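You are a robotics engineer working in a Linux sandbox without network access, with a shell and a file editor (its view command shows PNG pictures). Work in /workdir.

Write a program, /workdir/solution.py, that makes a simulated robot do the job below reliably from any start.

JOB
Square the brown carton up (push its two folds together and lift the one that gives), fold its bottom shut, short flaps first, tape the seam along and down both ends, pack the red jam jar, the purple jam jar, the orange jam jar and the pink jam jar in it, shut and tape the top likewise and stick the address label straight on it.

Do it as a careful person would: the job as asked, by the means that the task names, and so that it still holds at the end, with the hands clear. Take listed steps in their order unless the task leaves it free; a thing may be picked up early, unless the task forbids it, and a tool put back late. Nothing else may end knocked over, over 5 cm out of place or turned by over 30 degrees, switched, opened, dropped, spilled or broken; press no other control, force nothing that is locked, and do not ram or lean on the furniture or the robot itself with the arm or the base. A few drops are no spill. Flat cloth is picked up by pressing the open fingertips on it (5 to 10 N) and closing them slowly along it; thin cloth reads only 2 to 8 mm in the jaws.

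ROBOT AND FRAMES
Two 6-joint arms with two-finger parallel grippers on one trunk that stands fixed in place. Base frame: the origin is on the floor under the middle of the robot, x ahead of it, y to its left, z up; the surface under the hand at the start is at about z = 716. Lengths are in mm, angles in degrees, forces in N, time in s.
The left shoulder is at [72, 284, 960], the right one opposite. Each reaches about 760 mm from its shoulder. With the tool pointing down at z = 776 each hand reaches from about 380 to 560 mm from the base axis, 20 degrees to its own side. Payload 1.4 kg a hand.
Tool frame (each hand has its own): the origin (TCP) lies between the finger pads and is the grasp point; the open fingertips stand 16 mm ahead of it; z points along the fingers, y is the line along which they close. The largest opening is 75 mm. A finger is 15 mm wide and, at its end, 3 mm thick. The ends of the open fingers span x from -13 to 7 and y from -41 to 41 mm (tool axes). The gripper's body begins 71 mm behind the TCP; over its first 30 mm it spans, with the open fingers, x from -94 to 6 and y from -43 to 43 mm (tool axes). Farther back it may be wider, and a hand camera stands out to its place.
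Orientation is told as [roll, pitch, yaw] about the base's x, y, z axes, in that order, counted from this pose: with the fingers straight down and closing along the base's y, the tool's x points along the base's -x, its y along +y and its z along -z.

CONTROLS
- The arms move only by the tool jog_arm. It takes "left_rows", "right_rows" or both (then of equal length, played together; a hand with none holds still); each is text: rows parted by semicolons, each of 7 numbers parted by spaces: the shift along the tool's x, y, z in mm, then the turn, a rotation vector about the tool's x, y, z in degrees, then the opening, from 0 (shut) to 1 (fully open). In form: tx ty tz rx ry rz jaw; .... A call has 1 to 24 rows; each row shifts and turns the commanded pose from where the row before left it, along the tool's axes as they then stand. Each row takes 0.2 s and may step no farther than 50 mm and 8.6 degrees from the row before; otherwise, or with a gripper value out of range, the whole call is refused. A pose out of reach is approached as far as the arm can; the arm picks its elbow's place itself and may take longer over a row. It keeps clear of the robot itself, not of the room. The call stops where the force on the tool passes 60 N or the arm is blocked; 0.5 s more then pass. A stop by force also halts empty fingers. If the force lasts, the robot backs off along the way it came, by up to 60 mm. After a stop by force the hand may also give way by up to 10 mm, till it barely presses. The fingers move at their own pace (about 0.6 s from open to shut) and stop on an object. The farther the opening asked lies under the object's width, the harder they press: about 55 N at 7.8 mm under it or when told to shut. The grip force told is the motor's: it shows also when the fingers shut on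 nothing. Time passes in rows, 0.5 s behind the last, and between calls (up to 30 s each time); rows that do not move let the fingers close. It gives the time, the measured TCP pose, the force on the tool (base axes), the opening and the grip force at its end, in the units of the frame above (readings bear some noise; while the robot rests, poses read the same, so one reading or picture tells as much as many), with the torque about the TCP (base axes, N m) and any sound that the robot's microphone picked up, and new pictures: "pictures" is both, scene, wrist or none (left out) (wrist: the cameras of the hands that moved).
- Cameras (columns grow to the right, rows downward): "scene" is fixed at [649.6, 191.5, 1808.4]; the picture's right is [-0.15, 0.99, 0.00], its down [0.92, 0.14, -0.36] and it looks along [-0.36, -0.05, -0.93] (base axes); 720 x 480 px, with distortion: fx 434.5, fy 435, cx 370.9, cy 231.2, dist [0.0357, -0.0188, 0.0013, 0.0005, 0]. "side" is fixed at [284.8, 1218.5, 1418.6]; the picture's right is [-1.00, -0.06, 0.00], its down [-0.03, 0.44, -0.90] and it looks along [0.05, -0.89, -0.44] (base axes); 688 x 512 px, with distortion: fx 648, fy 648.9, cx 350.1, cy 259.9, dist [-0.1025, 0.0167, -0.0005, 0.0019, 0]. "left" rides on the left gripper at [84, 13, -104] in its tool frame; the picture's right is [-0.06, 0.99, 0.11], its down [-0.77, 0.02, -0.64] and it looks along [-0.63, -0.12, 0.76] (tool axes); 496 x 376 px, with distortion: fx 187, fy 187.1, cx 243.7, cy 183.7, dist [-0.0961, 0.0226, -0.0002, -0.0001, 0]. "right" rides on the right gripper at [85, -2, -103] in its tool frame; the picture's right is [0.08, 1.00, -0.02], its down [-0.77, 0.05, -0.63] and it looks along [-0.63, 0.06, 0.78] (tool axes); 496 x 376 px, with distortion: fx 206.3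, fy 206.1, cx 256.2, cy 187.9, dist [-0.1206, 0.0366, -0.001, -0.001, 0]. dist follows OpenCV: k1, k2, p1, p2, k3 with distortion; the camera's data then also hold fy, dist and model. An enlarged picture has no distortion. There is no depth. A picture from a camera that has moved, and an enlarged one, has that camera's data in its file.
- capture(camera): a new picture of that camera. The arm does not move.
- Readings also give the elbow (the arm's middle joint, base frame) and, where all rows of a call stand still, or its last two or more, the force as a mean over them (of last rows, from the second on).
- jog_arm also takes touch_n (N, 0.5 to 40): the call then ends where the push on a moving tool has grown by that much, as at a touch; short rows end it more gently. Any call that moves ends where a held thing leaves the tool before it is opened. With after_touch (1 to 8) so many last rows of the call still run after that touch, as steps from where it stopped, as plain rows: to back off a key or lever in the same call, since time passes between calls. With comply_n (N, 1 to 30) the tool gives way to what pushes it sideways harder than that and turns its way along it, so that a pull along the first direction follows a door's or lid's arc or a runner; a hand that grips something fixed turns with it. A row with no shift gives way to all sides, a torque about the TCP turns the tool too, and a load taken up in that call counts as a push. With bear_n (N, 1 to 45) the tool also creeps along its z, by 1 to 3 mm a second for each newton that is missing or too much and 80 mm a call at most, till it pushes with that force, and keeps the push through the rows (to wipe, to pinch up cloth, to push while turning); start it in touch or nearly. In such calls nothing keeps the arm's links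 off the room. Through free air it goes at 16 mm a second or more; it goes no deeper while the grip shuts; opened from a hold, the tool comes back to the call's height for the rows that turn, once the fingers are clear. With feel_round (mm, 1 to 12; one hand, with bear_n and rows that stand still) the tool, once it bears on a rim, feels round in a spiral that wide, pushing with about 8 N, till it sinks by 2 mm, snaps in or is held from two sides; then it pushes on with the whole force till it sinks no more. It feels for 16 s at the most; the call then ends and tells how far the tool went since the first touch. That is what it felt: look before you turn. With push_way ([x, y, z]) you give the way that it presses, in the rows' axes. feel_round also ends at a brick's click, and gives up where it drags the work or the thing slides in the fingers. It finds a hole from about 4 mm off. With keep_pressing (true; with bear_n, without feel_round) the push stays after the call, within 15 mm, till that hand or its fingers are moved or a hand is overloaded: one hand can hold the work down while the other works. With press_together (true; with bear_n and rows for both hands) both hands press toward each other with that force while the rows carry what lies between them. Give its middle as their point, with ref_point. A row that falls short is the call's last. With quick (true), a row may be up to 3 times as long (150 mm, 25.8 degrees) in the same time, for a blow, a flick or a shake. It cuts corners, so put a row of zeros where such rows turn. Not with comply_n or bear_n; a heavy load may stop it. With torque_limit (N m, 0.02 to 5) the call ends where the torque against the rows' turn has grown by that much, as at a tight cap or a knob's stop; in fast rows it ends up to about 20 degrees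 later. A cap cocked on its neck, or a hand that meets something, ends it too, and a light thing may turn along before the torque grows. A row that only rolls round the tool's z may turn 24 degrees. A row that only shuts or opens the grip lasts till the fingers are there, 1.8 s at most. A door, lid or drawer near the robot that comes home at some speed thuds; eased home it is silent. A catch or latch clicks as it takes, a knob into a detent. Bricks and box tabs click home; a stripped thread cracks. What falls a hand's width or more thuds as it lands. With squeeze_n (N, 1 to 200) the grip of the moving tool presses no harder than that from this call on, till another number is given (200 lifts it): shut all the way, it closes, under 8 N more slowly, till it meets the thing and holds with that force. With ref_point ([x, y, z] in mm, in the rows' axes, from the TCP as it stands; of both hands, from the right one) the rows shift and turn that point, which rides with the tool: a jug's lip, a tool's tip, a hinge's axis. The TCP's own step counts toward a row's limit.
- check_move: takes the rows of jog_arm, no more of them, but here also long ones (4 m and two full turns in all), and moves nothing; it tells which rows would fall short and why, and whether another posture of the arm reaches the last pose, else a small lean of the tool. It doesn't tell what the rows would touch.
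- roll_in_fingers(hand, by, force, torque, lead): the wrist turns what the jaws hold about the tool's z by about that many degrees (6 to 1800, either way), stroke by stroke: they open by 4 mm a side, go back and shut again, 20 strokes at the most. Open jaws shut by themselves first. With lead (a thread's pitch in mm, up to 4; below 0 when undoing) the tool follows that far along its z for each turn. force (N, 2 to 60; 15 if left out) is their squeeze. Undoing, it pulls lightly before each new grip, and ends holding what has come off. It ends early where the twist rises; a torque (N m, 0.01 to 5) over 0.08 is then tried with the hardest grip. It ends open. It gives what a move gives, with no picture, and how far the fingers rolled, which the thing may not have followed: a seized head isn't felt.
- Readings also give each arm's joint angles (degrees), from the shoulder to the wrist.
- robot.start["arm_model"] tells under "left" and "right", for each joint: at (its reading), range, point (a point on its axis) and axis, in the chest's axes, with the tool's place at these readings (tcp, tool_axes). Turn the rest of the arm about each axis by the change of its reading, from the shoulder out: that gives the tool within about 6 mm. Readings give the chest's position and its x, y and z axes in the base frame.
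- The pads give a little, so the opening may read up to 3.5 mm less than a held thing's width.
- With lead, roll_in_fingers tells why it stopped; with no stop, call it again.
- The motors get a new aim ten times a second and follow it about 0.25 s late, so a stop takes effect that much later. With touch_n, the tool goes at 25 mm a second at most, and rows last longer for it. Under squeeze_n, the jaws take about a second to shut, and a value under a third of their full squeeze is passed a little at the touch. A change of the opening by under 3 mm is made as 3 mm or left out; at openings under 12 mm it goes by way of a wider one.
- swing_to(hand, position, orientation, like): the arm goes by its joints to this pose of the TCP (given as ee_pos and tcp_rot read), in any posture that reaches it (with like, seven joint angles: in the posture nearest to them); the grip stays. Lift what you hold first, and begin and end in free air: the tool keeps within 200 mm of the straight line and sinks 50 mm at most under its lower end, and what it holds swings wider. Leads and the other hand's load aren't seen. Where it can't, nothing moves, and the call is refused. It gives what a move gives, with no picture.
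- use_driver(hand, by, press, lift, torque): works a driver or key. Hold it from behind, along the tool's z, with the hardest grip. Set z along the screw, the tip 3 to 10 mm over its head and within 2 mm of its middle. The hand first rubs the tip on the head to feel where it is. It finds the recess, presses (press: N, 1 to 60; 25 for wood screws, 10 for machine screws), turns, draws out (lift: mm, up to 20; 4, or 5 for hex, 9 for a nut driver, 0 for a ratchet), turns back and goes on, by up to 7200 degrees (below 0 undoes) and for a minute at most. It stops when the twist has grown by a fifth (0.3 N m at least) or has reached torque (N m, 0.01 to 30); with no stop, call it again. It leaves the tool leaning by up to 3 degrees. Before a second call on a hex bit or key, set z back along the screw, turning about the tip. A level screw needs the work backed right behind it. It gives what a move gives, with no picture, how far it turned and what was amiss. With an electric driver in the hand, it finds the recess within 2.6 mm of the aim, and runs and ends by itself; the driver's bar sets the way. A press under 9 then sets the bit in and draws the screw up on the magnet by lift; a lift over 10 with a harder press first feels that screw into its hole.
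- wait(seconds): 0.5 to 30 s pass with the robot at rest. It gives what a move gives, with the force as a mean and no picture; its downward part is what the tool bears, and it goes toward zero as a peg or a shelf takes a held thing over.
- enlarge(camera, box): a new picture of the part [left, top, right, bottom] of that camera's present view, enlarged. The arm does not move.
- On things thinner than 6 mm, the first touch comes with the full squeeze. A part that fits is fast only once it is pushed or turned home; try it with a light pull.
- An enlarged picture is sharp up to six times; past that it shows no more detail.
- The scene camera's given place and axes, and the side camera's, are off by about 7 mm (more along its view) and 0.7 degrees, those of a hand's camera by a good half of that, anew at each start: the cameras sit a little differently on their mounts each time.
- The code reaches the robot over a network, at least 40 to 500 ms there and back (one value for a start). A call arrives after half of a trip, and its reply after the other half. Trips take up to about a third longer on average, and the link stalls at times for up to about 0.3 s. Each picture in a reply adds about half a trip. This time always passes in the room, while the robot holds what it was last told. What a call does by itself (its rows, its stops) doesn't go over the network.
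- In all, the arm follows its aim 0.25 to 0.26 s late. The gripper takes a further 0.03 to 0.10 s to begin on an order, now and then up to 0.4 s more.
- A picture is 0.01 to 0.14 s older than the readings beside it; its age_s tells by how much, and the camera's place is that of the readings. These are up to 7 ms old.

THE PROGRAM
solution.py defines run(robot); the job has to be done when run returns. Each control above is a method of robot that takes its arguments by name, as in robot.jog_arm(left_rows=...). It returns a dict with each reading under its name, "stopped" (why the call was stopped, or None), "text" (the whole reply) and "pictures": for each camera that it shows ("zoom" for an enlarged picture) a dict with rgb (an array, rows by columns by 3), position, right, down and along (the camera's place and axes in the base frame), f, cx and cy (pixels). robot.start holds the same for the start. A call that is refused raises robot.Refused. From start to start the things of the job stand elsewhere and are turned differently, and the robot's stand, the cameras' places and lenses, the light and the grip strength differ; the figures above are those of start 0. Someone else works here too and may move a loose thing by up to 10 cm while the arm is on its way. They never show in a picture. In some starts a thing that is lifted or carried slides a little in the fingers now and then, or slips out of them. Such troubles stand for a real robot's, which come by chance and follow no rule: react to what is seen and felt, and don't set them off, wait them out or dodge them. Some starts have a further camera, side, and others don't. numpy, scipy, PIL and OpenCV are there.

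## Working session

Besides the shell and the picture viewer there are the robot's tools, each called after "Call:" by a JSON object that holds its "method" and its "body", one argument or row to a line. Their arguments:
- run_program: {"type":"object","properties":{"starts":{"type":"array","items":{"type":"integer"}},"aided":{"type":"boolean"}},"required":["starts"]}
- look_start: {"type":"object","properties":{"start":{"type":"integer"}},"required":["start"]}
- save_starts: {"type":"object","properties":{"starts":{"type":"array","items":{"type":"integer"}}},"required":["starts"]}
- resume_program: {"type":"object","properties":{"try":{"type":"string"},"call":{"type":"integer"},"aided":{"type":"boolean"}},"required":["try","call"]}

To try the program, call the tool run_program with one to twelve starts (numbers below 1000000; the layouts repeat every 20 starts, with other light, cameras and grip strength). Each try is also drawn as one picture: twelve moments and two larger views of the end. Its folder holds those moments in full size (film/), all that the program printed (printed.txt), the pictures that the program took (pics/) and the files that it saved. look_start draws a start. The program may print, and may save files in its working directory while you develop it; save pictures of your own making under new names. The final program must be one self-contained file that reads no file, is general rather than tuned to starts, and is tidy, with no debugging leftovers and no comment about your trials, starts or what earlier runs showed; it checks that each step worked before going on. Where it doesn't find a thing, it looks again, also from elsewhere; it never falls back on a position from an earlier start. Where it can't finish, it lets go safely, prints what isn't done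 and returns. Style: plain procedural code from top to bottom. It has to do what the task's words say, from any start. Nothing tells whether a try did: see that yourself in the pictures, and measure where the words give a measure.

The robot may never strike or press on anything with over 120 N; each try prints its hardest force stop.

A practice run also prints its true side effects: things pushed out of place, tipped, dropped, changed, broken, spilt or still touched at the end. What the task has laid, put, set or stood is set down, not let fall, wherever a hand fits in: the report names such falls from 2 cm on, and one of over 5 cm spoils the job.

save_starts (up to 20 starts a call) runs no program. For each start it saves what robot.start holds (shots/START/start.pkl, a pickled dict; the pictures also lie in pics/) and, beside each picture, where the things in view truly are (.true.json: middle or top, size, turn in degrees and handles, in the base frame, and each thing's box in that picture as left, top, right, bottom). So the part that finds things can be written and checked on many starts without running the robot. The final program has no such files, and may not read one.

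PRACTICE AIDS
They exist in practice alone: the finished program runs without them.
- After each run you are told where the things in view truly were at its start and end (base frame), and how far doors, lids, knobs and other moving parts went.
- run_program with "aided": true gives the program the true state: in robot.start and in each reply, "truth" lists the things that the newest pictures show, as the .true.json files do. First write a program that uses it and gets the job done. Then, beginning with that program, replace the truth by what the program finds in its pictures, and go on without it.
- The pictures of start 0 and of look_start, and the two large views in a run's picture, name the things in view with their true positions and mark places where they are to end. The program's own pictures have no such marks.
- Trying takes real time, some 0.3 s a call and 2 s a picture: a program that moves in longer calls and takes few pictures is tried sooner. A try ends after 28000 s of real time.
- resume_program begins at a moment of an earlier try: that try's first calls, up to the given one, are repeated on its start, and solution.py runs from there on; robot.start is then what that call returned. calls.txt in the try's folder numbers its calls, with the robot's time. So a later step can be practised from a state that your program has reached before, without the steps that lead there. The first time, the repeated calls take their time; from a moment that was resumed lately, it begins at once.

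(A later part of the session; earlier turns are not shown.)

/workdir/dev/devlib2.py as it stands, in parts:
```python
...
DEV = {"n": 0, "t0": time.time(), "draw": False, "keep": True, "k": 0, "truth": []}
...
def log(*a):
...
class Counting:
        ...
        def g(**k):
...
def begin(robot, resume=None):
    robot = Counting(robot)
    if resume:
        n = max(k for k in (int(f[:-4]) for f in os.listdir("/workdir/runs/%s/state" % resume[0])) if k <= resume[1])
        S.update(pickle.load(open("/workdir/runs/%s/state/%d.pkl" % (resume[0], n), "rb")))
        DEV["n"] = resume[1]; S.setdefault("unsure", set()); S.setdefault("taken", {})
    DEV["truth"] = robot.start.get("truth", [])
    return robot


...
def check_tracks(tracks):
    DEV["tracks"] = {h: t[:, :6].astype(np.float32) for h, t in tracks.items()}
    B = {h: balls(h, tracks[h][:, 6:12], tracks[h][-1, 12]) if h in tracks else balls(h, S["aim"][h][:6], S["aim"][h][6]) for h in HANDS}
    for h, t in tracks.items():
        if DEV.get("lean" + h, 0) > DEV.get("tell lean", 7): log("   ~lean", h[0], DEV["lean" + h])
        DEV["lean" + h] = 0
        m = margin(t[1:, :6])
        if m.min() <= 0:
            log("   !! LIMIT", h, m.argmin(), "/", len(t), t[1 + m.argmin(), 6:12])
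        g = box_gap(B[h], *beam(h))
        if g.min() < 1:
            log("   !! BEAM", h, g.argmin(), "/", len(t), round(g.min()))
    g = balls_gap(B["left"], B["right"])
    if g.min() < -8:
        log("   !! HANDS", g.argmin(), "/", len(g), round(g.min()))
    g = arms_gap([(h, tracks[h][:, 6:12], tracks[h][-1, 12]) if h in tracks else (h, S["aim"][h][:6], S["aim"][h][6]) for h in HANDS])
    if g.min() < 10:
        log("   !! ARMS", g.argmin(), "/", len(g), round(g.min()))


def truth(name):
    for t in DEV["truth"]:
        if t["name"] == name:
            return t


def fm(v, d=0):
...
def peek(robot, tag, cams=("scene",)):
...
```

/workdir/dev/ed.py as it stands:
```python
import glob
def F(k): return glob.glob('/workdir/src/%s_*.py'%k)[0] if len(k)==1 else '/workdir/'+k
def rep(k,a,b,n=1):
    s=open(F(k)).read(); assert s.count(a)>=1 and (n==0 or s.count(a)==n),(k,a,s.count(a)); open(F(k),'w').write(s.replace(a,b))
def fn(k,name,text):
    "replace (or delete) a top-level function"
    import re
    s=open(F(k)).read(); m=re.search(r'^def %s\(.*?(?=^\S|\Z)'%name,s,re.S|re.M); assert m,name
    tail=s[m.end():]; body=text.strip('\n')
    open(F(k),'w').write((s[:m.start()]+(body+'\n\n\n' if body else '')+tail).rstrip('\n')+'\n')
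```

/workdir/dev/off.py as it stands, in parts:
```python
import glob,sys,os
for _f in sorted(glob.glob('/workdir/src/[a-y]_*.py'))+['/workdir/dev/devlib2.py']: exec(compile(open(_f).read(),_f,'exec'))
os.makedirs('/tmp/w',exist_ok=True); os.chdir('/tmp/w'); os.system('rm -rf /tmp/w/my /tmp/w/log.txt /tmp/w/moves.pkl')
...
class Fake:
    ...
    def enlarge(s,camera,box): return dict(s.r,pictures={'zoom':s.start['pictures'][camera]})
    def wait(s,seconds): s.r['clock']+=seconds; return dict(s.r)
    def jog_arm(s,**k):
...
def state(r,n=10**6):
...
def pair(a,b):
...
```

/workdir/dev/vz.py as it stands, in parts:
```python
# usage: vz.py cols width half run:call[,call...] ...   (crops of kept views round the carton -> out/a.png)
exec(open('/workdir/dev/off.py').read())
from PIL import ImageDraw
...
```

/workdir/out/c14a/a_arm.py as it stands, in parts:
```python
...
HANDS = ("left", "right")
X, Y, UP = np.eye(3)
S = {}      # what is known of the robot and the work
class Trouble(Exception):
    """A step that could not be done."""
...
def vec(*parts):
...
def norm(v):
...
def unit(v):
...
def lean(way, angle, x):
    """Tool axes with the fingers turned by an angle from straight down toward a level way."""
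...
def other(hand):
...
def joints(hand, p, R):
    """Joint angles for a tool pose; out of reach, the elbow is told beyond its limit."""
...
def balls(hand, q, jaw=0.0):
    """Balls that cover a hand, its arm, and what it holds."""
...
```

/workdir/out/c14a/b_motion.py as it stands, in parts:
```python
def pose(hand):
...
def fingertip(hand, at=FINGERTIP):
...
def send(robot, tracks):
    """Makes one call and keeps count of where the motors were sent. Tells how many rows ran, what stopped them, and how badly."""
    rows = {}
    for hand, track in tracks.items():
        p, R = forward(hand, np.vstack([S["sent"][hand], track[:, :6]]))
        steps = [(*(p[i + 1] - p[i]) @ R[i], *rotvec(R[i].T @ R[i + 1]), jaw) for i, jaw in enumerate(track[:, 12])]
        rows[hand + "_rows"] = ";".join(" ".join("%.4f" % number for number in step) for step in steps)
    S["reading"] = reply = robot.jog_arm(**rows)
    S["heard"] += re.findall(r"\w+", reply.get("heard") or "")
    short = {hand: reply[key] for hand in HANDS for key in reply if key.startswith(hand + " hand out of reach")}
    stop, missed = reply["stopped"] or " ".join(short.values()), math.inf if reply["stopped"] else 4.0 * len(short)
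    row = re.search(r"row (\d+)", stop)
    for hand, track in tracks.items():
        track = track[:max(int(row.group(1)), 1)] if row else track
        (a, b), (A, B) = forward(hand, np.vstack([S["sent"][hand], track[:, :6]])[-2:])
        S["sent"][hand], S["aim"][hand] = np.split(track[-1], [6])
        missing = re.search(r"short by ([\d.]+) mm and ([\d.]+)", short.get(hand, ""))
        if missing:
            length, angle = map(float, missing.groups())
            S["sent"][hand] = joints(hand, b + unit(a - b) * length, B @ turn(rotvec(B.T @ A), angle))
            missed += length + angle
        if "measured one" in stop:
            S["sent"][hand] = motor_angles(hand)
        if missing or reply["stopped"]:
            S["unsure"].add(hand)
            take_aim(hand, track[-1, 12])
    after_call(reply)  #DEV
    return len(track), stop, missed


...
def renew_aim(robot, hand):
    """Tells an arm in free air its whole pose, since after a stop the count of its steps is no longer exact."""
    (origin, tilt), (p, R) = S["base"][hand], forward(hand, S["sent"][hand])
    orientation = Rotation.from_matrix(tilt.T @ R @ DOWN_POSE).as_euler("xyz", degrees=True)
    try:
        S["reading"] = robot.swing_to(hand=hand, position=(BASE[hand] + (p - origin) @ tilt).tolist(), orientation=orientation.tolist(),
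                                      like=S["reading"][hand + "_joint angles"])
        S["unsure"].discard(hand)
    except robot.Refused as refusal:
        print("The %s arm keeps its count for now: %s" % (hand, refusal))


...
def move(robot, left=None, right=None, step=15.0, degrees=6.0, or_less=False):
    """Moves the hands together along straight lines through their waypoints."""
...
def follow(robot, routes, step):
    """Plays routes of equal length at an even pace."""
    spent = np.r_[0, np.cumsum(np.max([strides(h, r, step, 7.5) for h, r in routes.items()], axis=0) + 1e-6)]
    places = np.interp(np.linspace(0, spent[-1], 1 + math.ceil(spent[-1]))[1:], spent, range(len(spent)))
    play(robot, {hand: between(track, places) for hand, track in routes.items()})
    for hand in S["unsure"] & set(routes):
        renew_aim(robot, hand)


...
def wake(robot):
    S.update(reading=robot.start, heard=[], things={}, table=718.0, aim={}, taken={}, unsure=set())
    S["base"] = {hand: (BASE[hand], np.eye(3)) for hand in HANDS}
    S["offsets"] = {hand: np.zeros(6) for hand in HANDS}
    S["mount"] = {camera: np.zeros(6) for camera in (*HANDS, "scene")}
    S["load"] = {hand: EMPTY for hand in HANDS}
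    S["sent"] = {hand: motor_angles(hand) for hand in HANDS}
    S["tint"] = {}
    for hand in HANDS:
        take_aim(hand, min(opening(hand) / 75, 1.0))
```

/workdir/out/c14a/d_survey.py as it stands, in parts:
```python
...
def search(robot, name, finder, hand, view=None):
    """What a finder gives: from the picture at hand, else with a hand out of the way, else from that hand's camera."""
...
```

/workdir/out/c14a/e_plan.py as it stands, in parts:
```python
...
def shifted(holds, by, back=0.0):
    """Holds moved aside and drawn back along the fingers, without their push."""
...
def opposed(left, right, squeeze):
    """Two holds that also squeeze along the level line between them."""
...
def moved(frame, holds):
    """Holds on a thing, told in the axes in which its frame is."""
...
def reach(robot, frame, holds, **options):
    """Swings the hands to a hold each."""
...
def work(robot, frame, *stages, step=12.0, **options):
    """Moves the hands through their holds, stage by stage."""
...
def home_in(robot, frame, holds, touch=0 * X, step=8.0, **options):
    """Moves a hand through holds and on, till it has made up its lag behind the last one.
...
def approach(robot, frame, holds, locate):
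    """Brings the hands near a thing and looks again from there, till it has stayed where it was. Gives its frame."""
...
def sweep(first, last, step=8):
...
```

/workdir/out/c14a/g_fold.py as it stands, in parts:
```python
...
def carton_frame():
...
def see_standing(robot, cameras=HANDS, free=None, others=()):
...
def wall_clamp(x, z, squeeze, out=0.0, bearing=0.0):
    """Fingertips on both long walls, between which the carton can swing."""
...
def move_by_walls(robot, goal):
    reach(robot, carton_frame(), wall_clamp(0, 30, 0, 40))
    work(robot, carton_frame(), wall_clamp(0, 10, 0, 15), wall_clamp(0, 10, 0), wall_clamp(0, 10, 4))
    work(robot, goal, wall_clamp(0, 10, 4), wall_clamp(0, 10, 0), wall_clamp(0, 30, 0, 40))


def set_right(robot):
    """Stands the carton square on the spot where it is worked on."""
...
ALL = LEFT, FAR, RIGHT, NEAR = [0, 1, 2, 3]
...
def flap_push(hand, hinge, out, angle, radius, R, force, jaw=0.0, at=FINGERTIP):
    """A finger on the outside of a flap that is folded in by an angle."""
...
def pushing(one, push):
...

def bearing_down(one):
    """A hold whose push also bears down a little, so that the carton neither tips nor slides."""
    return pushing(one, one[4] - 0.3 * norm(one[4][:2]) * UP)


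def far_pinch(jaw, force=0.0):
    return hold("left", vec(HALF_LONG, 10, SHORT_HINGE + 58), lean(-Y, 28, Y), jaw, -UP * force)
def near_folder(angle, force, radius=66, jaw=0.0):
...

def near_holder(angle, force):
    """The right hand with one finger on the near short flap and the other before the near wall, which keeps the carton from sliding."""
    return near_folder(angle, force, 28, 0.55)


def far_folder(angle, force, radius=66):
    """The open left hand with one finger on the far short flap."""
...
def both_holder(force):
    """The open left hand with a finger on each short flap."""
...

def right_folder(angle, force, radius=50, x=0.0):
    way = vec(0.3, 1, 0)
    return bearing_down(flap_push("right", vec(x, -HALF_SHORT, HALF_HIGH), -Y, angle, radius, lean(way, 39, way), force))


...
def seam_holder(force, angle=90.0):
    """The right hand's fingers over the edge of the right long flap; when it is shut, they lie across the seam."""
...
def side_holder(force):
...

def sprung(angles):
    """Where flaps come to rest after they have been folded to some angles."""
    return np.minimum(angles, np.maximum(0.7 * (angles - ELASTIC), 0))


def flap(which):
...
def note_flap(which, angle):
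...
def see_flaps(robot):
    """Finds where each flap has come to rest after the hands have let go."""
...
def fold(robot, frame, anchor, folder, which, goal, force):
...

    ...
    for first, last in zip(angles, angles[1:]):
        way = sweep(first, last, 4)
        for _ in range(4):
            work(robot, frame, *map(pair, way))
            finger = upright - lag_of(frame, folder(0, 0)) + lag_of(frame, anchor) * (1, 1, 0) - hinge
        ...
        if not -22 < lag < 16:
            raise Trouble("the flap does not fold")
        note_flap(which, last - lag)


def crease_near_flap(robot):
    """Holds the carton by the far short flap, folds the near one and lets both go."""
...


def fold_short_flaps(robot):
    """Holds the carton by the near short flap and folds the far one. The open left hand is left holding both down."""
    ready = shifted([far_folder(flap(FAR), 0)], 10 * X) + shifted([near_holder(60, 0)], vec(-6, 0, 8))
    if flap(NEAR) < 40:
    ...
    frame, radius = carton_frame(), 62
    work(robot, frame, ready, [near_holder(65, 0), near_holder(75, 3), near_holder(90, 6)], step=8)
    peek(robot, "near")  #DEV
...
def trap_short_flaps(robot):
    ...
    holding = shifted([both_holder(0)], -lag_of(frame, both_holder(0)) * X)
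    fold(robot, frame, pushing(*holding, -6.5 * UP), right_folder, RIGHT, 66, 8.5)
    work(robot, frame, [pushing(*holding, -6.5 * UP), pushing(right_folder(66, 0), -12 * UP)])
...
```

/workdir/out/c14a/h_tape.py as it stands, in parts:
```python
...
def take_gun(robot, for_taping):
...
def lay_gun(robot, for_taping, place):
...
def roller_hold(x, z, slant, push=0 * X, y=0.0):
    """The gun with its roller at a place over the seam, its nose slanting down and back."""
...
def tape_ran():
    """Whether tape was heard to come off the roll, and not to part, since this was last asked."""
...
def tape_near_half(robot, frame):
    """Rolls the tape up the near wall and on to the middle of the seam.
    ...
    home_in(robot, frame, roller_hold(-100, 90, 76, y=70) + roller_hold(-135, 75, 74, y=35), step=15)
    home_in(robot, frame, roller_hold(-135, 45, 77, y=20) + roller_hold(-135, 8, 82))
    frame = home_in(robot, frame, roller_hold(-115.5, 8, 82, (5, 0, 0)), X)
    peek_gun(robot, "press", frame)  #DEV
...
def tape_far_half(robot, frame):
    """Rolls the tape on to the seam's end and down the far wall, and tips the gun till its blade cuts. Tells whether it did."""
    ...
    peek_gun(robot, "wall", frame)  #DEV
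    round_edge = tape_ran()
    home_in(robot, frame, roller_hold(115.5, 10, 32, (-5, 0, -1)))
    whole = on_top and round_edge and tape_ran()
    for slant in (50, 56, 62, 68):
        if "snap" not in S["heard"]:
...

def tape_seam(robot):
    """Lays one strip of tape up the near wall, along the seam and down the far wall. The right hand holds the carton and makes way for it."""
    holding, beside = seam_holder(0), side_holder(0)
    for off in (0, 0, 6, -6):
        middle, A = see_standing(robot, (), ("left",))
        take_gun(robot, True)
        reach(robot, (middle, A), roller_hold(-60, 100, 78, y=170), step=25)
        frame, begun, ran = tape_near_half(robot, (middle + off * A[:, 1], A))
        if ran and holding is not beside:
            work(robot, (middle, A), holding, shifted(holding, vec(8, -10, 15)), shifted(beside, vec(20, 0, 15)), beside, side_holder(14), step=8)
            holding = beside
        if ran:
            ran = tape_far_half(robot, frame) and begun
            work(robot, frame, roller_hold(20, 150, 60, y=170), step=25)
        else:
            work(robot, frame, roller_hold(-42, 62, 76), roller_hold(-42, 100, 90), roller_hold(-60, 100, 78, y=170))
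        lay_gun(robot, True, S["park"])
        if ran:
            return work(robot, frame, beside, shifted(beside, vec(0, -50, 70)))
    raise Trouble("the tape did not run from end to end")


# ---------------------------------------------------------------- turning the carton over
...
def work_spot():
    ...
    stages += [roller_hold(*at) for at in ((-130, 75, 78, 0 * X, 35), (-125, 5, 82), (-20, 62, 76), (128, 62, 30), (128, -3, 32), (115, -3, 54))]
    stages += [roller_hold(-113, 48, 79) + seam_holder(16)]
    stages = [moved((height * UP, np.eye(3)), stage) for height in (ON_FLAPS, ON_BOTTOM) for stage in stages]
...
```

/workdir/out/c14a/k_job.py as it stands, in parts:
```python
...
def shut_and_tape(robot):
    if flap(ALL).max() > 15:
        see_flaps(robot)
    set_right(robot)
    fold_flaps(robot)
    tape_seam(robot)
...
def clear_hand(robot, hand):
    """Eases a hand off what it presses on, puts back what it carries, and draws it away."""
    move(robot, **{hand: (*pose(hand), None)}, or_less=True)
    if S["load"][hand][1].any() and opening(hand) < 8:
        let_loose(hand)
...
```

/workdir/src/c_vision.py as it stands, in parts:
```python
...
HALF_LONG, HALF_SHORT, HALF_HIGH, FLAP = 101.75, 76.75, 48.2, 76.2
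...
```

```bash
cd /workdir && mkdir -p out/c15a && cp src/*.py out/c15a/ && cat > /tmp/e.py <<'E'
exec(open('/workdir/dev/ed.py').read())
# count of calls since an arm was last told its whole pose
rep('b','''        if missing or reply["stopped"]:
            S["unsure"].add(hand)
''','''        S["unsure"][hand] += 1
        if missing or reply["stopped"]:
            S["unsure"][hand] = math.inf
''')
rep('b','''since after a stop the count of its steps is no longer exact."""''','''since after many calls or a stop the count of its steps is no longer exact."""''')
rep('b','''    try:
        S["reading"] = robot.swing_to(''','''    was = [fingertip(one) for one in (hand, other(hand))]  #DEV
    try:
        S["reading"] = robot.swing_to(''')
rep('b','''        S["unsure"].discard(hand)
''','''        log("   renew", hand[0], S["unsure"][hand], *[fm(fingertip(one) - p, 1) for one, p in zip((hand, other(hand)), was)])  #DEV
        S["unsure"][hand] = 0
''')
rep('b','''    for hand in S["unsure"] & set(routes):
        renew_aim(robot, hand)
''','''    for hand in routes:
        if S["unsure"][hand] > 15:
            renew_aim(robot, hand)
''')
rep('b','unsure=set())','unsure=dict.fromkeys(HANDS, 0))')
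rep('dev/devlib2.py','S.setdefault("unsure", set())','S["unsure"] = S["unsure"] if isinstance(S.get("unsure"), dict) else dict.fromkeys(HANDS, 99)')
rep('dev/l','sight|calib|lid ','sight|calib|lid |renew')
# folding
fn('g','bearing_down','''
def bearing_down(one):
    """A hold whose push is turned a little downward, so that the carton neither tips nor slides."""
    level, down = one[4] * (1, 1, 0), -one[4][2]
    return pushing(one, unit(level) * max(norm(level) - 0.3 * down, 0) - UP * (down + 0.3 * norm(level)))
''')
rep('g','def near_holder(angle, force):','def near_holder(angle, force, jaw=0.55):')
rep('g','return near_folder(angle, force, 28, 0.55)','return near_folder(angle, force, 28, jaw)')
rep('g','shifted([near_holder(60, 0)], vec(-6, 0, 8))','shifted([near_holder(60, 0, 0.85)], vec(-11, 0, 7))')
rep('g','[near_holder(65, 0), near_holder(75, 3), near_holder(90, 6)]','[near_holder(65, 0, 0.85), near_holder(75, 3, 0.85), near_holder(90, 6, 0.85), near_holder(90, 6)]')
rep('g','''def right_folder(angle, force, radius=50, x=0.0):
    way = vec(0.3, 1, 0)
''','''def right_folder(angle, force, radius=None, x=0.0):
    way, radius = vec(0.3, 1, 0), radius or np.interp(angle, (55, 90), (60, 50))
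''')
rep('g','RIGHT, 66, 8.5)','RIGHT, 66, 6.8)')
# taping
rep('h','''roller_hold(-135, 45, 77, y=20) + roller_hold(-135, 8, 82))
    frame = home_in(robot, frame, roller_hold(-115.5, 8, 82, (5, 0, 0)), X)''','''roller_hold(-135, 45, 76, y=20) + roller_hold(-134, 8, 78))
    frame = home_in(robot, frame, roller_hold(-121, 8, 82) + roller_hold(-115.5, 8, 82, (5, 0, 0)), X)''')
rep('h','''    round_edge = tape_ran()
    home_in(robot, frame, roller_hold(115.5, 10, 32, (-5, 0, -1)))
    whole = on_top and round_edge and tape_ran()
''','''    S["heard"] = [sound for sound in S["heard"] if sound != "rip"]
    home_in(robot, frame, roller_hold(115.5, 10, 32, (-5, 0, -1)))
    whole = on_top and tape_ran()
''')
fn('h','tape_seam','''
def tape_seam(robot):
    """Lays one strip of tape up the near wall, along the seam and down the far wall. The right hand holds the carton and makes way for it."""
    making_way = [seam_holder(16), seam_holder(0), shifted(seam_holder(0), vec(8, -10, 15)), shifted(side_holder(0), vec(20, 0, 15)), side_holder(0), side_holder(14)]
    for off in (0, 0, 6, -6):
        middle, A = see_standing(robot, (), ("left",))
        take_gun(robot, True)
        reach(robot, (middle, A), roller_hold(-60, 100, 78, y=170), step=25)
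        frame, whole, on_seam = tape_near_half(robot, (middle + off * A[:, 1], A))
        if on_seam:
            work(robot, (middle, A), *making_way, step=8)
            whole &= tape_far_half(robot, frame)
            work(robot, frame, roller_hold(20, 150, 60, y=170), step=25)
        else:
            work(robot, frame, roller_hold(-42, 62, 76), roller_hold(-42, 100, 90), roller_hold(-60, 100, 78, y=170))
        lay_gun(robot, True, S["park"])
        if on_seam and whole:
            return work(robot, frame, side_holder(0), shifted(side_holder(0), vec(0, -50, 70)))
        if on_seam:
            work(robot, see_standing(robot, (), ("left",)), *making_way[::-1], step=8)
    raise Trouble("the tape did not run from end to end")
''')
rep('k','stages += [roller_hold(-113, 48, 79) + seam_holder(16)]','stages += [roller_hold(*at) + seam_holder(16) for at in ((-113, 48, 79), (-134, 8, 78))]')
E
python3 /tmp/e.py; dev/dr dev/whole.txt 300
```

```text
0 6s |loo [0]spot (410,20,36) 25 [0]park (488,356,88) 30 |rea g34 TROUBLE 'set' object is not subscriptable [('ready_gun', 19), ('take_gun', 46), ('slide_gun', 30), ('reach', 39), ('swing', 274), ('follow', 245), ('play', 58)]
1 4s |loo [0]spot (430,-40,28) 30 [0]park (392,372,-84) 30 |rea g93 TROUBLE 'set' object is not subscriptable [('ready_gun', 19), ('take_gun', 48), ('approach', 76), ('reach', 39), ('swing', 274), ('follow', 245), ('play', 58)]
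2 5s |loo [0]spot (440,-10,32) 28 [0]park (376,548,-44) 30 |rea g31 TROUBLE 'set' object is not subscriptable [('ready_gun', 19), ('take_gun', 48), ('approach', 76), ('reach', 39), ('swing', 274), ('follow', 245), ('play', 58)]
3 6s |loo [0]spot (410,-30,36) 30 [0]park (552,356,72) 30 |rea g19 TROUBLE 'set' object is not subscriptable [('ready_gun', 19), ('take_gun', 48), ('approach', 76), ('reach', 39), ('swing', 274), ('follow', 245), ('play', 58)]
4 5s |loo [0]spot (410,-40,32) 30 [0]park (296,340,-92) 30 |rea g38 TROUBLE 'set' object is not subscriptable [('ready_gun', 19), ('take_gun', 48), ('approach', 76), ('reach', 39), ('swing', 274), ('follow', 245), ('play', 58)]
5 5s |loo [0]spot (420,10,32) 30 [0]park (296,596,-44) 30 |rea g28 TROUBLE 'set' object is not subscriptable [('ready_gun', 19), ('take_gun', 48), ('approach', 76), ('reach', 39), ('swing', 274), ('follow', 245), ('play', 58)]
6 5s |loo [0]spot (430,-40,28) 30 [0]park (328,516,-36) 30 |rea g91 TROUBLE 'set' object is not subscriptable [('ready_gun', 19), ('take_gun', 48), ('approach', 76), ('reach', 39), ('swing', 274), ('follow', 245), ('play', 58)]
7 5s |loo [0]spot (430,-40,28) 30 [0]park (328,324,-92) 30 |rea g69 TROUBLE 'set' object is not subscriptable [('ready_gun', 19), ('take_gun', 48), ('approach', 76), ('reach', 39), ('swing', 274), ('follow', 245), ('play', 58)]
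8 5s |loo [0]spot (420,-40,32) 30 [0]park (280,388,-60) 30 |rea g91 TROUBLE 'set' object is not subscriptable [('ready_gun', 19), ('take_gun', 48), ('approach', 76), ('reach', 39), ('swing', 274), ('follow', 245), ('play', 58)]
9 5s |loo [0]spot (430,-40,28) 30 [0]park (296,388,80) 30 |rea g26 TROUBLE 'set' object is not subscriptable [('ready_gun', 19), ('take_gun', 48), ('approach', 76), ('reach', 39), ('swing', 274), ('follow', 245), ('play', 58)]
10 5s |loo [0]spot (400,80,40) 28 [0]park (232,548,-60) 14 |rea g43 TROUBLE 'set' object is not subscriptable [('ready_gun', 19), ('take_gun', 48), ('approach', 76), ('reach', 39), ('swing', 274), ('follow', 245), ('play', 58)]
11 5s |loo [0]spot (390,-60,40) 21 [0]park (232,468,-52) 30 |rea g53 TROUBLE 'set' object is not subscriptable [('ready_gun', 19), ('take_gun', 48), ('approach', 76), ('reach', 39), ('swing', 274), ('follow', 245), ('play', 58)]
12 5s |loo [0]spot (430,-40,28) 30 [0]park (568,468,-44) 25 |rea g90 TROUBLE 'set' object is not subscriptable [('ready_gun', 19), ('take_gun', 48), ('approach', 76), ('reach', 39), ('swing', 274), ('follow', 245), ('play', 58)]
13 5s |loo [0]spot (400,20,40) 30 [0]park (504,580,-36) 29 |rea g29 TROUBLE 'set' object is not subscriptable [('ready_gun', 19), ('take_gun', 48), ('approach', 76), ('reach', 39), ('swing', 274), ('follow', 245), ('play', 58)]
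14 5s |loo [0]spot (450,-20,32) 30 [0]park (376,436,-68) 30 |rea g36 TROUBLE 'set' object is not subscriptable [('ready_gun', 19), ('take_gun', 48), ('approach', 76), ('reach', 39), ('swing', 274), ('follow', 245), ('play', 58)]
15 4s |loo [0]spot (450,-10,32) 27 [0]park (360,484,-36) 30 |rea g80 TROUBLE 'set' object is not subscriptable [('ready_gun', 19), ('take_gun', 48), ('approach', 76), ('reach', 39), ('swing', 274), ('follow', 245), ('play', 58)]
16 5s |loo [0]spot (440,-30,32) 30 [0]park (392,436,-52) 30 |rea g49 TROUBLE 'set' object is not subscriptable [('ready_gun', 19), ('take_gun', 48), ('approach', 76), ('reach', 39), ('swing', 274), ('follow', 245), ('play', 58)]
17 5s |loo [0]spot (420,-40,28) 30 [0]park (584,372,-68) 30 |rea g60 TROUBLE 'set' object is not subscriptable [('ready_gun', 19), ('take_gun', 48), ('approach', 76), ('reach', 39), ('swing', 274), ('follow', 245), ('play', 58)]
18 5s |loo [0]spot (420,-40,32) 30 [0]park (280,324,80) 30 |rea g9 TROUBLE 'set' object is not subscriptable [('ready_gun', 19), ('take_gun', 48), ('approach', 76), ('reach', 39), ('swing', 274), ('follow', 245), ('play', 58)]
19 5s |loo [0]spot (450,30,32) 30 [0]park (296,596,-52) 25 |rea g67 TROUBLE 'set' object is not subscriptable [('ready_gun', 19), ('take_gun', 48), ('approach', 76), ('reach', 39), ('swing', 274), ('follow', 245), ('play', 58)]Traceback (most recent call last):
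  File "/tmp/e.py", line 77, in <module>
    rep('k','stages += [roller_hold(-113, 48, 79) + seam_holder(16)]','stages += [roller_hold(*at) + seam_holder(16) for at in ((-113, 48, 79), (-134, 8, 78))]')
    ~~~^^^^^^^^^^^^^^^^^^^^^^^^^^^^^^^^^^^^^^^^^^^^^^^^^^^^^^^^^^^^^^^^^^^^^^^^^^^^^^^^^^^^^^^^^^^^^^^^^^^^^^^^^^^^^^^^^^^^^^^^^^^^^^^^^^^^^^^^^^^^^^^^^^^^^^^^^^
  File "<string>", line 4, in rep
AssertionError: ('k', 'stages += [roller_hold(-113, 48, 79) + seam_holder(16)]', 0)
```

```bash
cd /workdir && cat > /tmp/e.py <<'E'
exec(open('/workdir/dev/ed.py').read())
rep('h','stages += [roller_hold(-113, 48, 79) + seam_holder(16)]','stages += [roller_hold(*at) + seam_holder(16) for at in ((-113, 48, 79), (-134, 8, 78))]')
rep('dev/off.py',"    def wait(s,","    def swing_to(s,**k): return dict(s.r)\n    def wait(s,")
E
python3 /tmp/e.py; grep -n "unsure" dev/*.py | cut -c1-220; sed -i 's/lag|label g|/lag|renew|label g|/' dev/whole.txt; dev/f 090 54 1 12 14; ls runs/090_start54/views | awk -F_ '$1>=440' | tr '\n' ' ' | cut -c1-600
```

```text
dev/devlib2.py:56:        DEV["n"] = resume[1]; S["unsure"] = S["unsure"] if isinstance(S.get("unsure"), dict) else dict.fromkeys(HANDS, 99); S.setdefault("taken", {})
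dev/dry2.py:3:    R=Fake(s); S.clear(); S.update(pickle.load(open(f'/workdir/out/lay{s}.pkl','rb'))); S['load']={h:EMPTY for h in HANDS}; S['reading']=R.r; S['unsure']=set(); S['taken']={}
[433] see 2 (405,51,766) y29 t89 r0 sk88 (2,0,1,-1) (0.96)
[438] @ in (44,37,-12)t1 z8 (44,-37,-11)t1 z9 (-47,41,-13)t1 z8 in hand #3 (-1,1,28) (-46,-36,-11)t1 z9 g48.0 F (-1,0,0)
[442] @ out (44,37,-13)t1 z7 (44,-37,-11)t1 z9 (-47,41,-13)t1 z7 (-46,-36,-11)t1 z9 g61.8 F (-1,0,2)
[443] LID 0.54 (420.9,-67.5,787.4,23.5) #3
[443] ===== 11 shut and tape the top 1577
[447] see 3 (406,52,766) y29 t89 r0 sk89 (2,1,1,-1) (0.94)
[451] see 3 (407,51,765) y28 t88 r0 sk88 (3,1,-2,-1) (0.84)
[456] fold 24 F5.0 lag 14 (3,0,1,2) at (-1,1,-2) r(-102,-14,88) l(98,10,102) F(6,0,-1) F(-4,0,-6)
[458] fold 24 F6.4 lag 13 (3,1,1,2) at (-1,1,-2) r(-102,-14,89) l(97,9,102) F(8,0,-2) F(-6,0,-6)
[460] fold 24 F7.7 lag 12 (3,1,1,2) at (-1,1,-2) r(-102,-13,88) l(96,9,102) F(8,0,-2) F(-7,0,-5)
[462] fold 24 F8.8 lag 10 (3,1,1,2) at (-1,1,-2) r(-102,-13,88) l(96,9,102) F(9,0,-2) F(-8,-1,-6)
[464] fold 58 F9.8 lag -57 (3,1,1,2) at (-1,1,-2) r(-104,-13,49) l(97,9,102) F(10,0,-9) F(-5,0,-5)
[464] TROUBLE the flap does not fold fold_flaps:1729 fold_short_flaps:1677 crease_near_flap:1667 fold:1657
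[472] see 3 (420,61,765) y30 t89 r0 sk89 (2,2,1,14) (0.89)
[476] see 3 (420,59,765) y29 t88 r0 sk88 (3,2,-2,14) (0.84)
[481] fold 58 F5.0 lag -66 (3,0,1,2) at (-3,1,-1) r(-104,-16,49) l(100,11,99) F(9,0,-6) F(-3,0,-5)
[481] TROUBLE the flap does not fold fold_flaps:1729 fold_short_flaps:1677 crease_near_flap:1667 fold:1657
[489] see 3 (436,72,765) y30 t89 r0 sk89 (2,2,1,14) (0.88)
[496] see 3 (436,72,766) y30 t89 r0 sk89 (2,2,1,14) (0.86)
[503] see 3 (436,72,767) y30 t89 r0 sk89 (2,2,2,14) (0.85)
[510] see 3 (435,71,767) y30 t89 r0 sk90 (2,2,1,14) (0.86)
[513] TROUBLE the carton does not stand square set_right:1531
[521] see 3 (435,72,768) y30 sk90 (2,2,1,14) (0.90)
442_right.pkl 443_right.pkl 445_scene.pkl 446_left.pkl 447_right.pkl 449_scene.pkl 450_left.pkl 451_right.pkl 456_scene.pkl 458_scene.pkl 460_scene.pkl 462_scene.pkl 464_scene.pkl 470_scene.pkl 471_left.pkl 472_right.pkl 474_scene.pkl 475_left.pkl 476_right.pkl 481_scene.pkl 487_scene.pkl 488_left.pkl 489_right.pkl 494_scene.pkl 495_left.pkl 496_right.pkl 501_scene.pkl 502_left.pkl 503_right.pkl 508_scene.pkl 509_left.pkl 510_right.pkl 519_scene.pkl 520_left.pkl 521_right.pkl 526_scene.pkl 527_left.pkl 528_right.pkl 533_scene.pkl 534_left.pkl 535_right.pkl 540_scene.pkl 541_left.pkl 542_right.
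```

```bash
cd /workdir && sed -i "s/S\['unsure'\]=set()/S['unsure']=dict.fromkeys(HANDS,0)/" dev/dry2.py; python3 dev/vz.py 4 380 170 090/54:449,451,462,464; grep -h "fold 24" runs/090_start{44,59,42,55,45}/log.txt | sed 's/ ytrs ([-0-9,]*)//; s/  */ /g' | grep "r(-" | grep -v "l(.*r(" | cut -c1-140
```

```text
[157] fold 24 F5.0 lag -4 (-37,0,0,24) at (-1,2,-1) r(-77,-13,108) l(98,7,99) F(5,0,-2) F(-4,-0,-5)
[432] fold 24 F5.0 lag -5 (1,-0,1,24) at (-0,1,-2) r(-76,-14,109) l(98,8,102) F(4,1,-1) F(-4,-0,-5)
[160] fold 24 F5.0 lag -3 (0,1,-34,29) at (-6,1,2) r(-74,-12,101) l(105,8,96) F(4,0,-1) F(-4,-0,-5)
[441] fold 24 F5.0 lag -4 (1,1,1,28) at (-4,1,2) r(-77,-17,99) l(101,7,100) F(3,0,-0) F(-4,-1,-6)
[160] fold 24 F5.0 lag -6 (0,1,-35,27) at (1,1,1) r(-79,-13,101) l(97,11,95) F(3,0,-0) F(-5,0,-5)
[591] fold 24 F5.0 lag -5 (-1,1,-1,26) at (1,0,-1) r(-78,-11,105) l(97,9,101) F(3,0,-0) F(-4,-1,-5)
[173] fold 24 F5.0 lag -4 (-39,0,0,27) at (-0,-1,-1) r(-75,-10,110) l(99,12,100) F(5,1,-2) F(-4,-1,-5)
[494] fold 24 F5.0 lag -4 (-12,-0,-9,27) at (-0,-0,-2) r(-76,-10,112) l(99,9,105) F(5,0,-3) F(-4,-1,-7)
[169] fold 24 F5.0 lag -5 (0,0,-38,25) at (-0,0,1) r(-78,-13,103) l(98,9,96) F(4,0,-1) F(-4,0,-4)
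[450] fold 24 F5.0 lag -5 (1,1,1,24) at (-0,-1,1) r(-79,-10,105) l(96,8,100) F(4,1,-3) F(-5,-0,-5)
```

View /workdir/out/a.png

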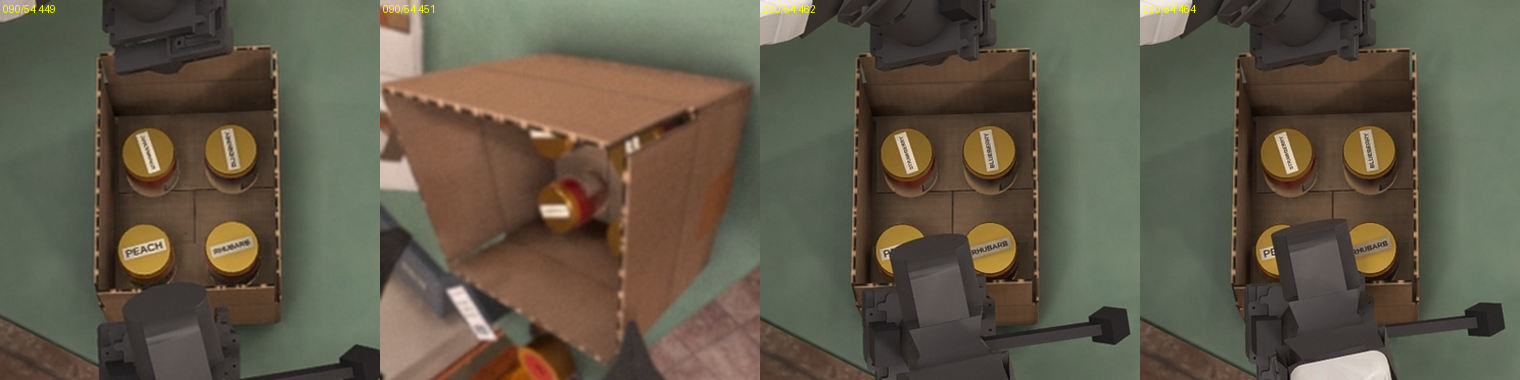

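```bash
cd /workdir && cat > /tmp/s.py <<'E'
import glob,re
o=[]
for f in sorted(glob.glob('/workdir/runs/08[5-9]_start*/log.txt')+glob.glob('/workdir/runs/090_start*/log.txt')):
    sees=[]
    for l in open(f):
        if ' see ' in l: sees.append(re.search(r'\)\(([-0-9,]*)\)',l).group(1).split(','))
        m=re.search(r'fold 24 F5.0 lag (-?\d+) .*\)\(([-0-9,]*)\).* r\(-.* l\(',l)
        if m and len(sees)>1:
            t=m.group(2).split(','); o.append('%s/%s:%s %s/%s:%s L%s'%(sees[-2][0],sees[-1][0],t[0],sees[-2][2],sees[-1][2],t[2],m.group(1)))
print(' | '.join(o).replace('-0','0'))
E
python3 /tmp/s.py
```

```text
(no output)
```

```bash
cd /workdir && grep -m2 "fold 24" runs/090_start54/log.txt; sed -i 's/lag (-?\\d+) \.\*\\)\\((\[-0-9,\]\*)\\)\.\* r/lag (-?\\d+) .*?\\(([-0-9,]*)\\) at.* r/' /tmp/s.py; python3 /tmp/s.py
```

```text
[172]   fold 24 F5.0 lag -4 (-37,0,0,25) at (-1,2,0) ytrs (0,0,-0,0) r(-78,-13,106) l(99,10,95) F(5,0,-2) F(-5,0,-4)
[182]   fold 24 F4.5 lag -4 (-37,22,0,93) at (-3,2,1) ytrs (0,-0,-0,-1) l(81,8,102) r(-70,-16,47) F(-4,0,-2) F(2,0,-4)
-35/-34:-36 -1/-1:0 L-3 | 1/0:1 1/1:1 L-2 | -38/-39:-39 0/0:0 L-5 | -1/-1:0 -33/-34:-35 L-4 | -34/-34:-34 0/-1:0 L-5 | -1/1:-2 2/1:2 L-5 | -1/-1:0 -35/-35:-36 L-4 | 3/0:1 1/2:1 L-6 | -34/-34:-34 0/-1:-1 L-6 | -12/-11:-10 -2/-3:-5 L-4 | -34/-36:-36 1/1:0 L-5 | 0/4:1 4/3:2 L-2 | 1/1:0 -38/-38:-37 L-5 | 0/0:1 2/2:1 L-5 | -1/-1:0 -34/-36:-36 L-4 | -12/-7:-9 -2/-2:-5 L-5 | -33/-35:-34 0/1:0 L-5 | -35/-34:-35 -1/-1:0 L-2 | -38/-40:-38 0/2:0 L-4 | -2/-2:0 -32/-35:-35 L-6 | -3/-2:-1 2/1:-1 L-5 | -33/-35:-35 0/1:0 L-9 | 1/3:1 4/2:2 L-4 | -36/-37:-37 0/1:0 L-4 | -1/1:1 4/2:1 L-5 | 1/0:0 -38/-38:-38 L-5 | 1/1:1 2/2:1 L-5 | -35/-37:-35 0/2:0 L-4 | -33/-33:-35 -1/-2:0 L-3 | -37/-38:-37 0/1:0 L-4 | 2/3:3 1/-2:1 L14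 | -38/-38:-39 -1/-1:0 L-4 | -14/-13:-12 -9/-9:-9 L-4 | -29/-29:-31 -1/1:0 L-4 | -30/-31:-31 -1/0:0 L-7 | 1/1:1 1/1:1 L-7 | 0/0:0 -34/-34:-34 L-3 | 1/0:1 1/0:1 L-4 | -31/-31:-32 0/0:0 L-5 | -1/-2:-2 2/0:2 L-3
```

```bash
cd /workdir && cat > /tmp/e.py <<'E'
exec(open('/workdir/dev/ed.py').read())
rep('g','''def sprung(angles):''','''def spreaders(angle, force):
    """Fingertips inside both long flaps, which they bend outward by an angle."""
    return opposed(*[flap_push(hand, vec(0, side * HALF_SHORT, HALF_HIGH), -side * Y, angle - flap(which), 55, lean(-side * Y, 12, -X), 0)
                     for hand, side, which in (("left", 1, LEFT), ("right", -1, RIGHT))], -force)


def sprung(angles):''')
rep('g','''def crease_near_flap(robot):''','''def spread_long_flaps(robot):
    """Bends the long flaps outward, since one that leans in catches the edges of the short ones."""
    inside = spreaders(-22, 0)
    frame = approach(robot, carton_frame(), shifted(inside, 60 * UP), see_standing)
    work(robot, frame, inside, spreaders(0, 0), spreaders(14, 6), spreaders(22, 6), spreaders(22, 6), spreaders(0, 0), inside, shifted(inside, 60 * UP), step=8)
    note_flap([LEFT, RIGHT], flap([LEFT, RIGHT]) - 6)
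    peek(robot, "spread")  #DEV


def crease_near_flap(robot):''')
rep('g','''        way = sweep(first, last, 4)
''','''        way = sweep(first, last, 4)
        note_flap(which, last)
''')
rep('g','''            raise Trouble("the flap does not fold")
        note_flap(which, last - lag)
''','''            raise Trouble("the flap does not fold")
    note_flap(which, goal - lag)
''')
rep('g','''wall_clamp(0, 10, 0), wall_clamp(0, 10, 4))
    work(robot, goal, wall_clamp(0, 10, 4),''','''wall_clamp(0, 10, 0), wall_clamp(0, 10, 7))
    work(robot, goal, wall_clamp(0, 10, 7), wall_clamp(0, 10, 7),''')
rep('k','''    if flap(ALL).max() > 15:
        see_flaps(robot)
    set_right(robot)
''','''    tried = flap(ALL).max() > 15
    if tried:
        see_flaps(robot)
    set_right(robot)
    if tried and flap([FAR, NEAR]).min() < 8 and flap([LEFT, RIGHT]).min() > -20:
        spread_long_flaps(robot)
''')
rep('k','''    """Eases a hand off what it presses on, puts back what it carries, and draws it away."""
    move(robot, **{hand: (*pose(hand), None)}, or_less=True)
''','''    """Eases the hands off what they press on. Then one of them puts back what it carries and draws away."""
    move(robot, *[(*pose(one), None) for one in HANDS], or_less=True)
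''')
E
python3 /tmp/e.py; dev/dr dev/whole.txt 300 | sed 's/\[0\]//g; s/|loo //; s/park ([-0-9,]*) //'
```

```text
0 26s spot (410,20,36) 25 30 |rea g34 [7]BEAM left 1 |squ [16]flat goal (470,-90,-75) 23 |sta pinch left 60 0 25 |shu [78]HANDS -18 |tur [120]~lean l 18 |shu [154]HANDS -18 |ret g82 |sti
1 24s spot (430,-40,28) 30 30 |rea g93 |squ [10]flat goal (490,-20,-80) 30 |sta pinch left 52 5 25 |shu [73]HANDS -16 |tur |shu [149]HANDS -16 |ret g26 |sti
2 30s spot (440,-10,32) 28 30 |rea g31 |squ [10]flat goal (520,150,-85) 30 |sta pinch right 52 20 25 |shu [75]HANDS -18 |tur |shu [152]HANDS -18 |ret g135 |sti
3 29s spot (410,-30,36) 30 30 |rea g19 |squ [11]flat goal (440,-80,-70) 14 |sta pinch left 68 0 25 |shu |tur |shu [151]HANDS -14 |ret g86 |sti
4 18s spot (410,-40,32) 30 30 |rea g38 |squ [10]flat goal (490,20,-80) 30 |sta pinch left 44 5 25 |shu |tur |shu [151]HANDS -14 |ret g114 |sti
5 31s spot (420,10,32) 30 30 |rea g28 |squ [10]flat goal (510,210,-85) 18 [32]~lean r 18 |sta pinch right 52 15 25 |shu [74]HANDS -18 |tur |shu [151]HANDS -18 |ret g162 |sti
6 21s spot (430,-40,28) 30 30 |rea g91 |squ [10]flat goal (490,140,-75) 30 |sta pinch left 52 15 25 |shu [71]HANDS -17 |tur |shu [149]HANDS -17 |ret g173 |sti
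7 19s spot (430,-40,28) 30 30 |rea g69 |squ [10]flat goal (500,-10,-85) 30 |sta pinch left 44 10 25 |shu [72]HANDS -18 |tur |shu [147]HANDS -18 |ret g49 |sti
8 29s spot (420,-40,32) 30 30 |rea g91 |squ [10]flat goal (500,80,-90) 30 |sta pinch right 52 15 25 |shu [71]HANDS -17 |tur |shu [148]HANDS -18 |ret g151 |sti
9 27s spot (430,-40,28) 30 30 |rea g26 |squ [10]flat goal (520,140,-90) 30 |sta pinch right 52 15 25 |shu [74]HANDS -18 |tur |shu [150]HANDS -18 |ret g121 |sti
10 32s spot (410,90,40) 28 14 |rea g43 |squ [10]flat goal (460,210,-70) 9 [33]~lean r 18 |sta pinch left 52 15 24 |shu [72]HANDS -19 |tur |shu [149]HANDS -18 |ret g109 |sti
11 37s spot (390,-60,40) 21 30 |rea g53 |squ [11]flat goal (450,-60,-70) 20 |sta pinch left 60 0 25 |shu [92]ARMS 9 [93]HANDS -13 |tur [116]~lean l 19 |shu [151]HANDS -13 |ret g79 |sti
12 19s spot (430,-40,28) 30 25 |rea g90 |squ [10]flat goal (480,-50,-75) 30 |sta pinch left 52 0 25 |shu [73]HANDS -19 |tur |shu [150]HANDS -18 |ret g13 |sti
13 23s spot (400,20,40) 30 29 |rea g29 |squ [11]flat goal (430,120,-70) -1 |sta pinch left 68 0 17 |shu [74]HANDS -14 |tur [118]~lean l 20 |shu [152]HANDS -14 |ret g90 |sti
14 20s spot (450,-20,32) 30 30 |rea g36 |squ [10]flat goal (480,40,-70) 30 |sta pinch left 52 0 25 |shu [73]HANDS -18 |tur |shu [149]HANDS -19 |ret g34 |sti
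15 19s spot (450,-10,32) 27 30 |rea g80 |squ [10]flat goal (500,100,-75) 30 |sta pinch left 44 10 25 |shu [71]HANDS -17 |tur |shu [149]HANDS -18 |ret g108 |sti
16 19s spot (440,-30,32) 30 30 |rea g49 |squ [10]flat goal (490,30,-85) 30 |sta pinch left 44 15 23 |shu [73]HANDS -17 |tur |shu [150]HANDS -17 |ret g49 |sti
17 19s spot (420,-40,28) 30 30 |rea g60 |squ [10]flat goal (470,0,-70) 30 |sta pinch left 60 0 25 |shu [73]HANDS -18 |tur |shu [149]HANDS -18 |ret g49 |sti
18 29s spot (420,-40,32) 30 30 |rea g9 |squ [10]flat goal (510,140,-90) 30 |sta pinch right 52 15 25 |shu [74]HANDS -14 |tur |shu [149]HANDS -15 |ret g129 |sti
19 34s spot (450,30,32) 30 25 |rea g67 |squ [10]flat goal (510,210,-85) 19 [32]~lean r 19 |sta pinch right 52 15 25 |shu [74]HANDS -19 |tur |shu [151]HANDS -18 |ret g154 |sti
```

```bash
cd /workdir && cat > /tmp/h.py <<'E'
exec(open('/workdir/dev/off.py').read())
state('090/44',165); fr=carton_frame()
def B(h):
    hand,pt,R,j,_,at=moved(fr,[h])[0]; return balls(hand,joints(hand,pt-R@at,R),j)
for a in (40,50,58,66):
    print(a,[pair(B(both_holder(0)),B(right_folder(a,0,r))) for r in (50,55,60)])
for j in (0.55,0.85): print(j,pair(B(both_holder(0)),B(near_holder(90,0,j))),pair(B(far_folder(0,0)),B(near_holder(90,0,j))))
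E
python3 /tmp/h.py; grep -h "fold 66" runs/090_start*/log.txt | sed 's/ ytrs ([-0-9,]*)//; s/  */ /g' | cut -c1-110
```

```text
40 ['5(19,18)', '2(19,18)', '-1(19,18)']
50 ['-0(19,18)', '-4(19,18)', '-8(19,18)']
58 ['-3(19,18)', '-7(19,18)', '-12(19,18)']
66 ['-4(19,18)', '-8(19,18)', '-13(19,18)']
0.55 29(5,5) 104(4,5)
0.85 30(5,5) 105(4,5)
[192] fold 66 F8.5 lag 2 (0,102,42,98) at (-0,17,1) r(-1,-58,73) l(5,-10,39) F(2,5,-10) F(-1,-2,-3)
[253] fold 66 F8.5 lag 3 (0,104,47,101) at (-1,12,1) r(2,-50,76) l(1,-6,36) F(1,5,-10) F(-1,-1,-2)
[622] fold 66 F8.5 lag -2 (-1,94,56,94) at (2,0,-0) r(-1,-42,73) l(2,-2,46) F(1,5,-10) F(-0,-1,-3)
[197] fold 66 F8.5 lag -4 (-35,99,66,99) at (0,4,-3) r(0,-38,72) l(-0,6,43) F(-1,3,-8) F(-0,-3,-4)
[625] fold 66 F8.5 lag -13 (1,100,78,97) at (0,1,-3) r(-1,-36,65) l(1,9,44) F(-2,3,-6) F(-0,-2,-4)
[191] fold 66 F8.5 lag -2 (-37,100,64,98) at (1,4,-1) r(-3,-41,72) l(3,6,42) F(-0,4,-8) F(-1,-3,-4)
[494] fold 66 F8.5 lag -6 (1,101,74,98) at (0,2,-2) r(-1,-37,68) l(7,11,41) F(-0,3,-7) F(-1,-3,-4)
[201] fold 66 F8.5 lag -5 (0,97,63,96) at (-2,4,1) r(1,-41,68) l(4,5,41) F(1,4,-9) F(-0,-2,-5)
[481] fold 66 F8.5 lag -9 (1,96,72,96) at (-1,-1,1) r(-2,-38,64) l(4,7,42) F(0,5,-8) F(-1,-2,-4)
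[189] fold 66 F8.5 lag 5 (-35,99,40,95) at (1,16,-1) r(2,-54,80) l(4,-11,45) F(1,5,-11) F(-1,-2,-5)
[280] fold 66 F8.5 lag 9 (-34,102,41,101) at (2,15,-1) r(-1,-53,80) l(1,-2,40) F(1,5,-9) F(-0,-3,-4)
[334] fold 66 F8.5 lag 5 (-32,97,35,94) at (2,18,-1) r(1,-58,80) l(1,-14,47) F(2,6,-10) F(-0,-3,-5)
[238] fold 66 F8.5 lag -35 (-18,0,14,98) at (-6,37,-1) r(-4,-81,47) l(3,-25,42) F(1,5,-4) F(-1,-3,-5)
[296] fold 66 F8.5 lag -35 (-17,0,13,100) at (-2,37,-1) r(-7,-81,47) l(-3,-25,41) F(1,5,-5) F(-0,-3,-4)
[205] fold 66 F8.5 lag 7 (-37,99,46,98) at (1,10,-0) r(-4,-49,80) l(0,-2,42) F(3,6,-11) F(-0,-2,-5)
[248] fold 66 F8.5 lag 6 (-39,95,45,94) at (1,9,-2) r(-1,-45,84) l(-0,-7,47) F(1,5,-11) F(-0,-2,-5)
[526] fold 66 F8.5 lag 2 (-12,94,52,91) at (0,0,-1) r(-3,-44,77) l(2,-3,49) F(2,7,-11) F(0,-1,-4)
[200] fold 66 F8.5 lag 1 (-31,103,60,99) at (3,5,-1) r(-5,-42,73) l(-0,6,41) F(1,5,-9) F(-1,-3,-4)
[190] fold 66 F8.5 lag -8 (-31,103,71,103) at (-1,6,-1) r(1,-39,66) l(5,8,39) F(0,3,-7) F(-1,-3,-4)
[599] fold 66 F8.5 lag -3 (1,100,69,100) at (1,1,-1) r(1,-39,68) l(5,16,42) F(1,4,-8) F(-1,-3,-5)
[194] fold 66 F8.5 lag 5 (0,103,50,101) at (-4,10,1) r(3,-53,71) l(5,3,39) F(0,6,-10) F(-0,-3,-5)
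[472] fold 66 F8.5 lag 0 (1,100,62,98) at (-1,2,2) r(-1,-48,67) l(8,6,41) F(2,7,-10) F(-1,-2,-4)
[205] fold 66 F8.5 lag -8 (-32,99,68,99) at (-1,4,-1) r(-3,-37,68) l(2,5,43) F(1,3,-8) F(-0,-3,-5)
[698] fold 66 F8.5 lag -7 (-2,101,71,98) at (0,1,1) r(-6,-39,65) l(6,10,43) F(0,4,-8) F(-1,-4,-6)
```

```bash
cd /workdir && cat > /tmp/e.py <<'E'
exec(open('/workdir/dev/ed.py').read())
rep('dev/devlib2.py','''log("   !! HANDS", g.argmin(), "/", len(g), round(g.min()))''','''a, b = (B[h][g.argmin()] if h in tracks else B[h] for h in HANDS)
        D = norm(a[:, None, :3] - b[None, :, :3]) - a[:, None, 3] - b[None, :, 3]
        log("   !! HANDS", callers(), fm(np.unravel_index(D.argmin(), D.shape)), g.argmin(), "/", len(g), round(g.min()))''')
rep('dev/devlib2.py','def truth(name):','''def callers():
    import traceback
    return [f.name[:8] + ":%d" % f.lineno for f in traceback.extract_stack() if f.name not in ("callers", "check_tracks", "in_rows", "play", "move", "work", "home_in", "follow", "swing", "reach")][-1]


def truth(name):''')
E
python3 /tmp/e.py; python3 dev/dry2.py "$(cat dev/whole.txt)" "[1]"; grep -h "HANDS" runs/090_start{44,59,55,42}/log.txt | tr '\n' ' ' | sed 's/  */ /g; s/!! HANDS//g'
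```

```text
1 26s |loo spot (430,-40,28) 30 park (392,372,-84) 30 |rea g93 |squ [10]flat goal (490,-20,-80) 30 |sta pinch left 52 5 25 |shu [73]HANDS trap_sho:337 (8,18) -16 |tur |shu [149]HANDS trap_sho:337 (8,18) -16 |ret g26 |sti
[192]  4 / 29 -10 [495]  4 / 29 -9 [195]  3 / 29 -13 [473]  3 / 29 -11 [249]  3 / 29 -13 [527]  3 / 29 -12 [193]  3 / 29 -12 [254]  3 / 29 -13 [296]  1 / 8 -12 [623]  3 / 29 -12 
```

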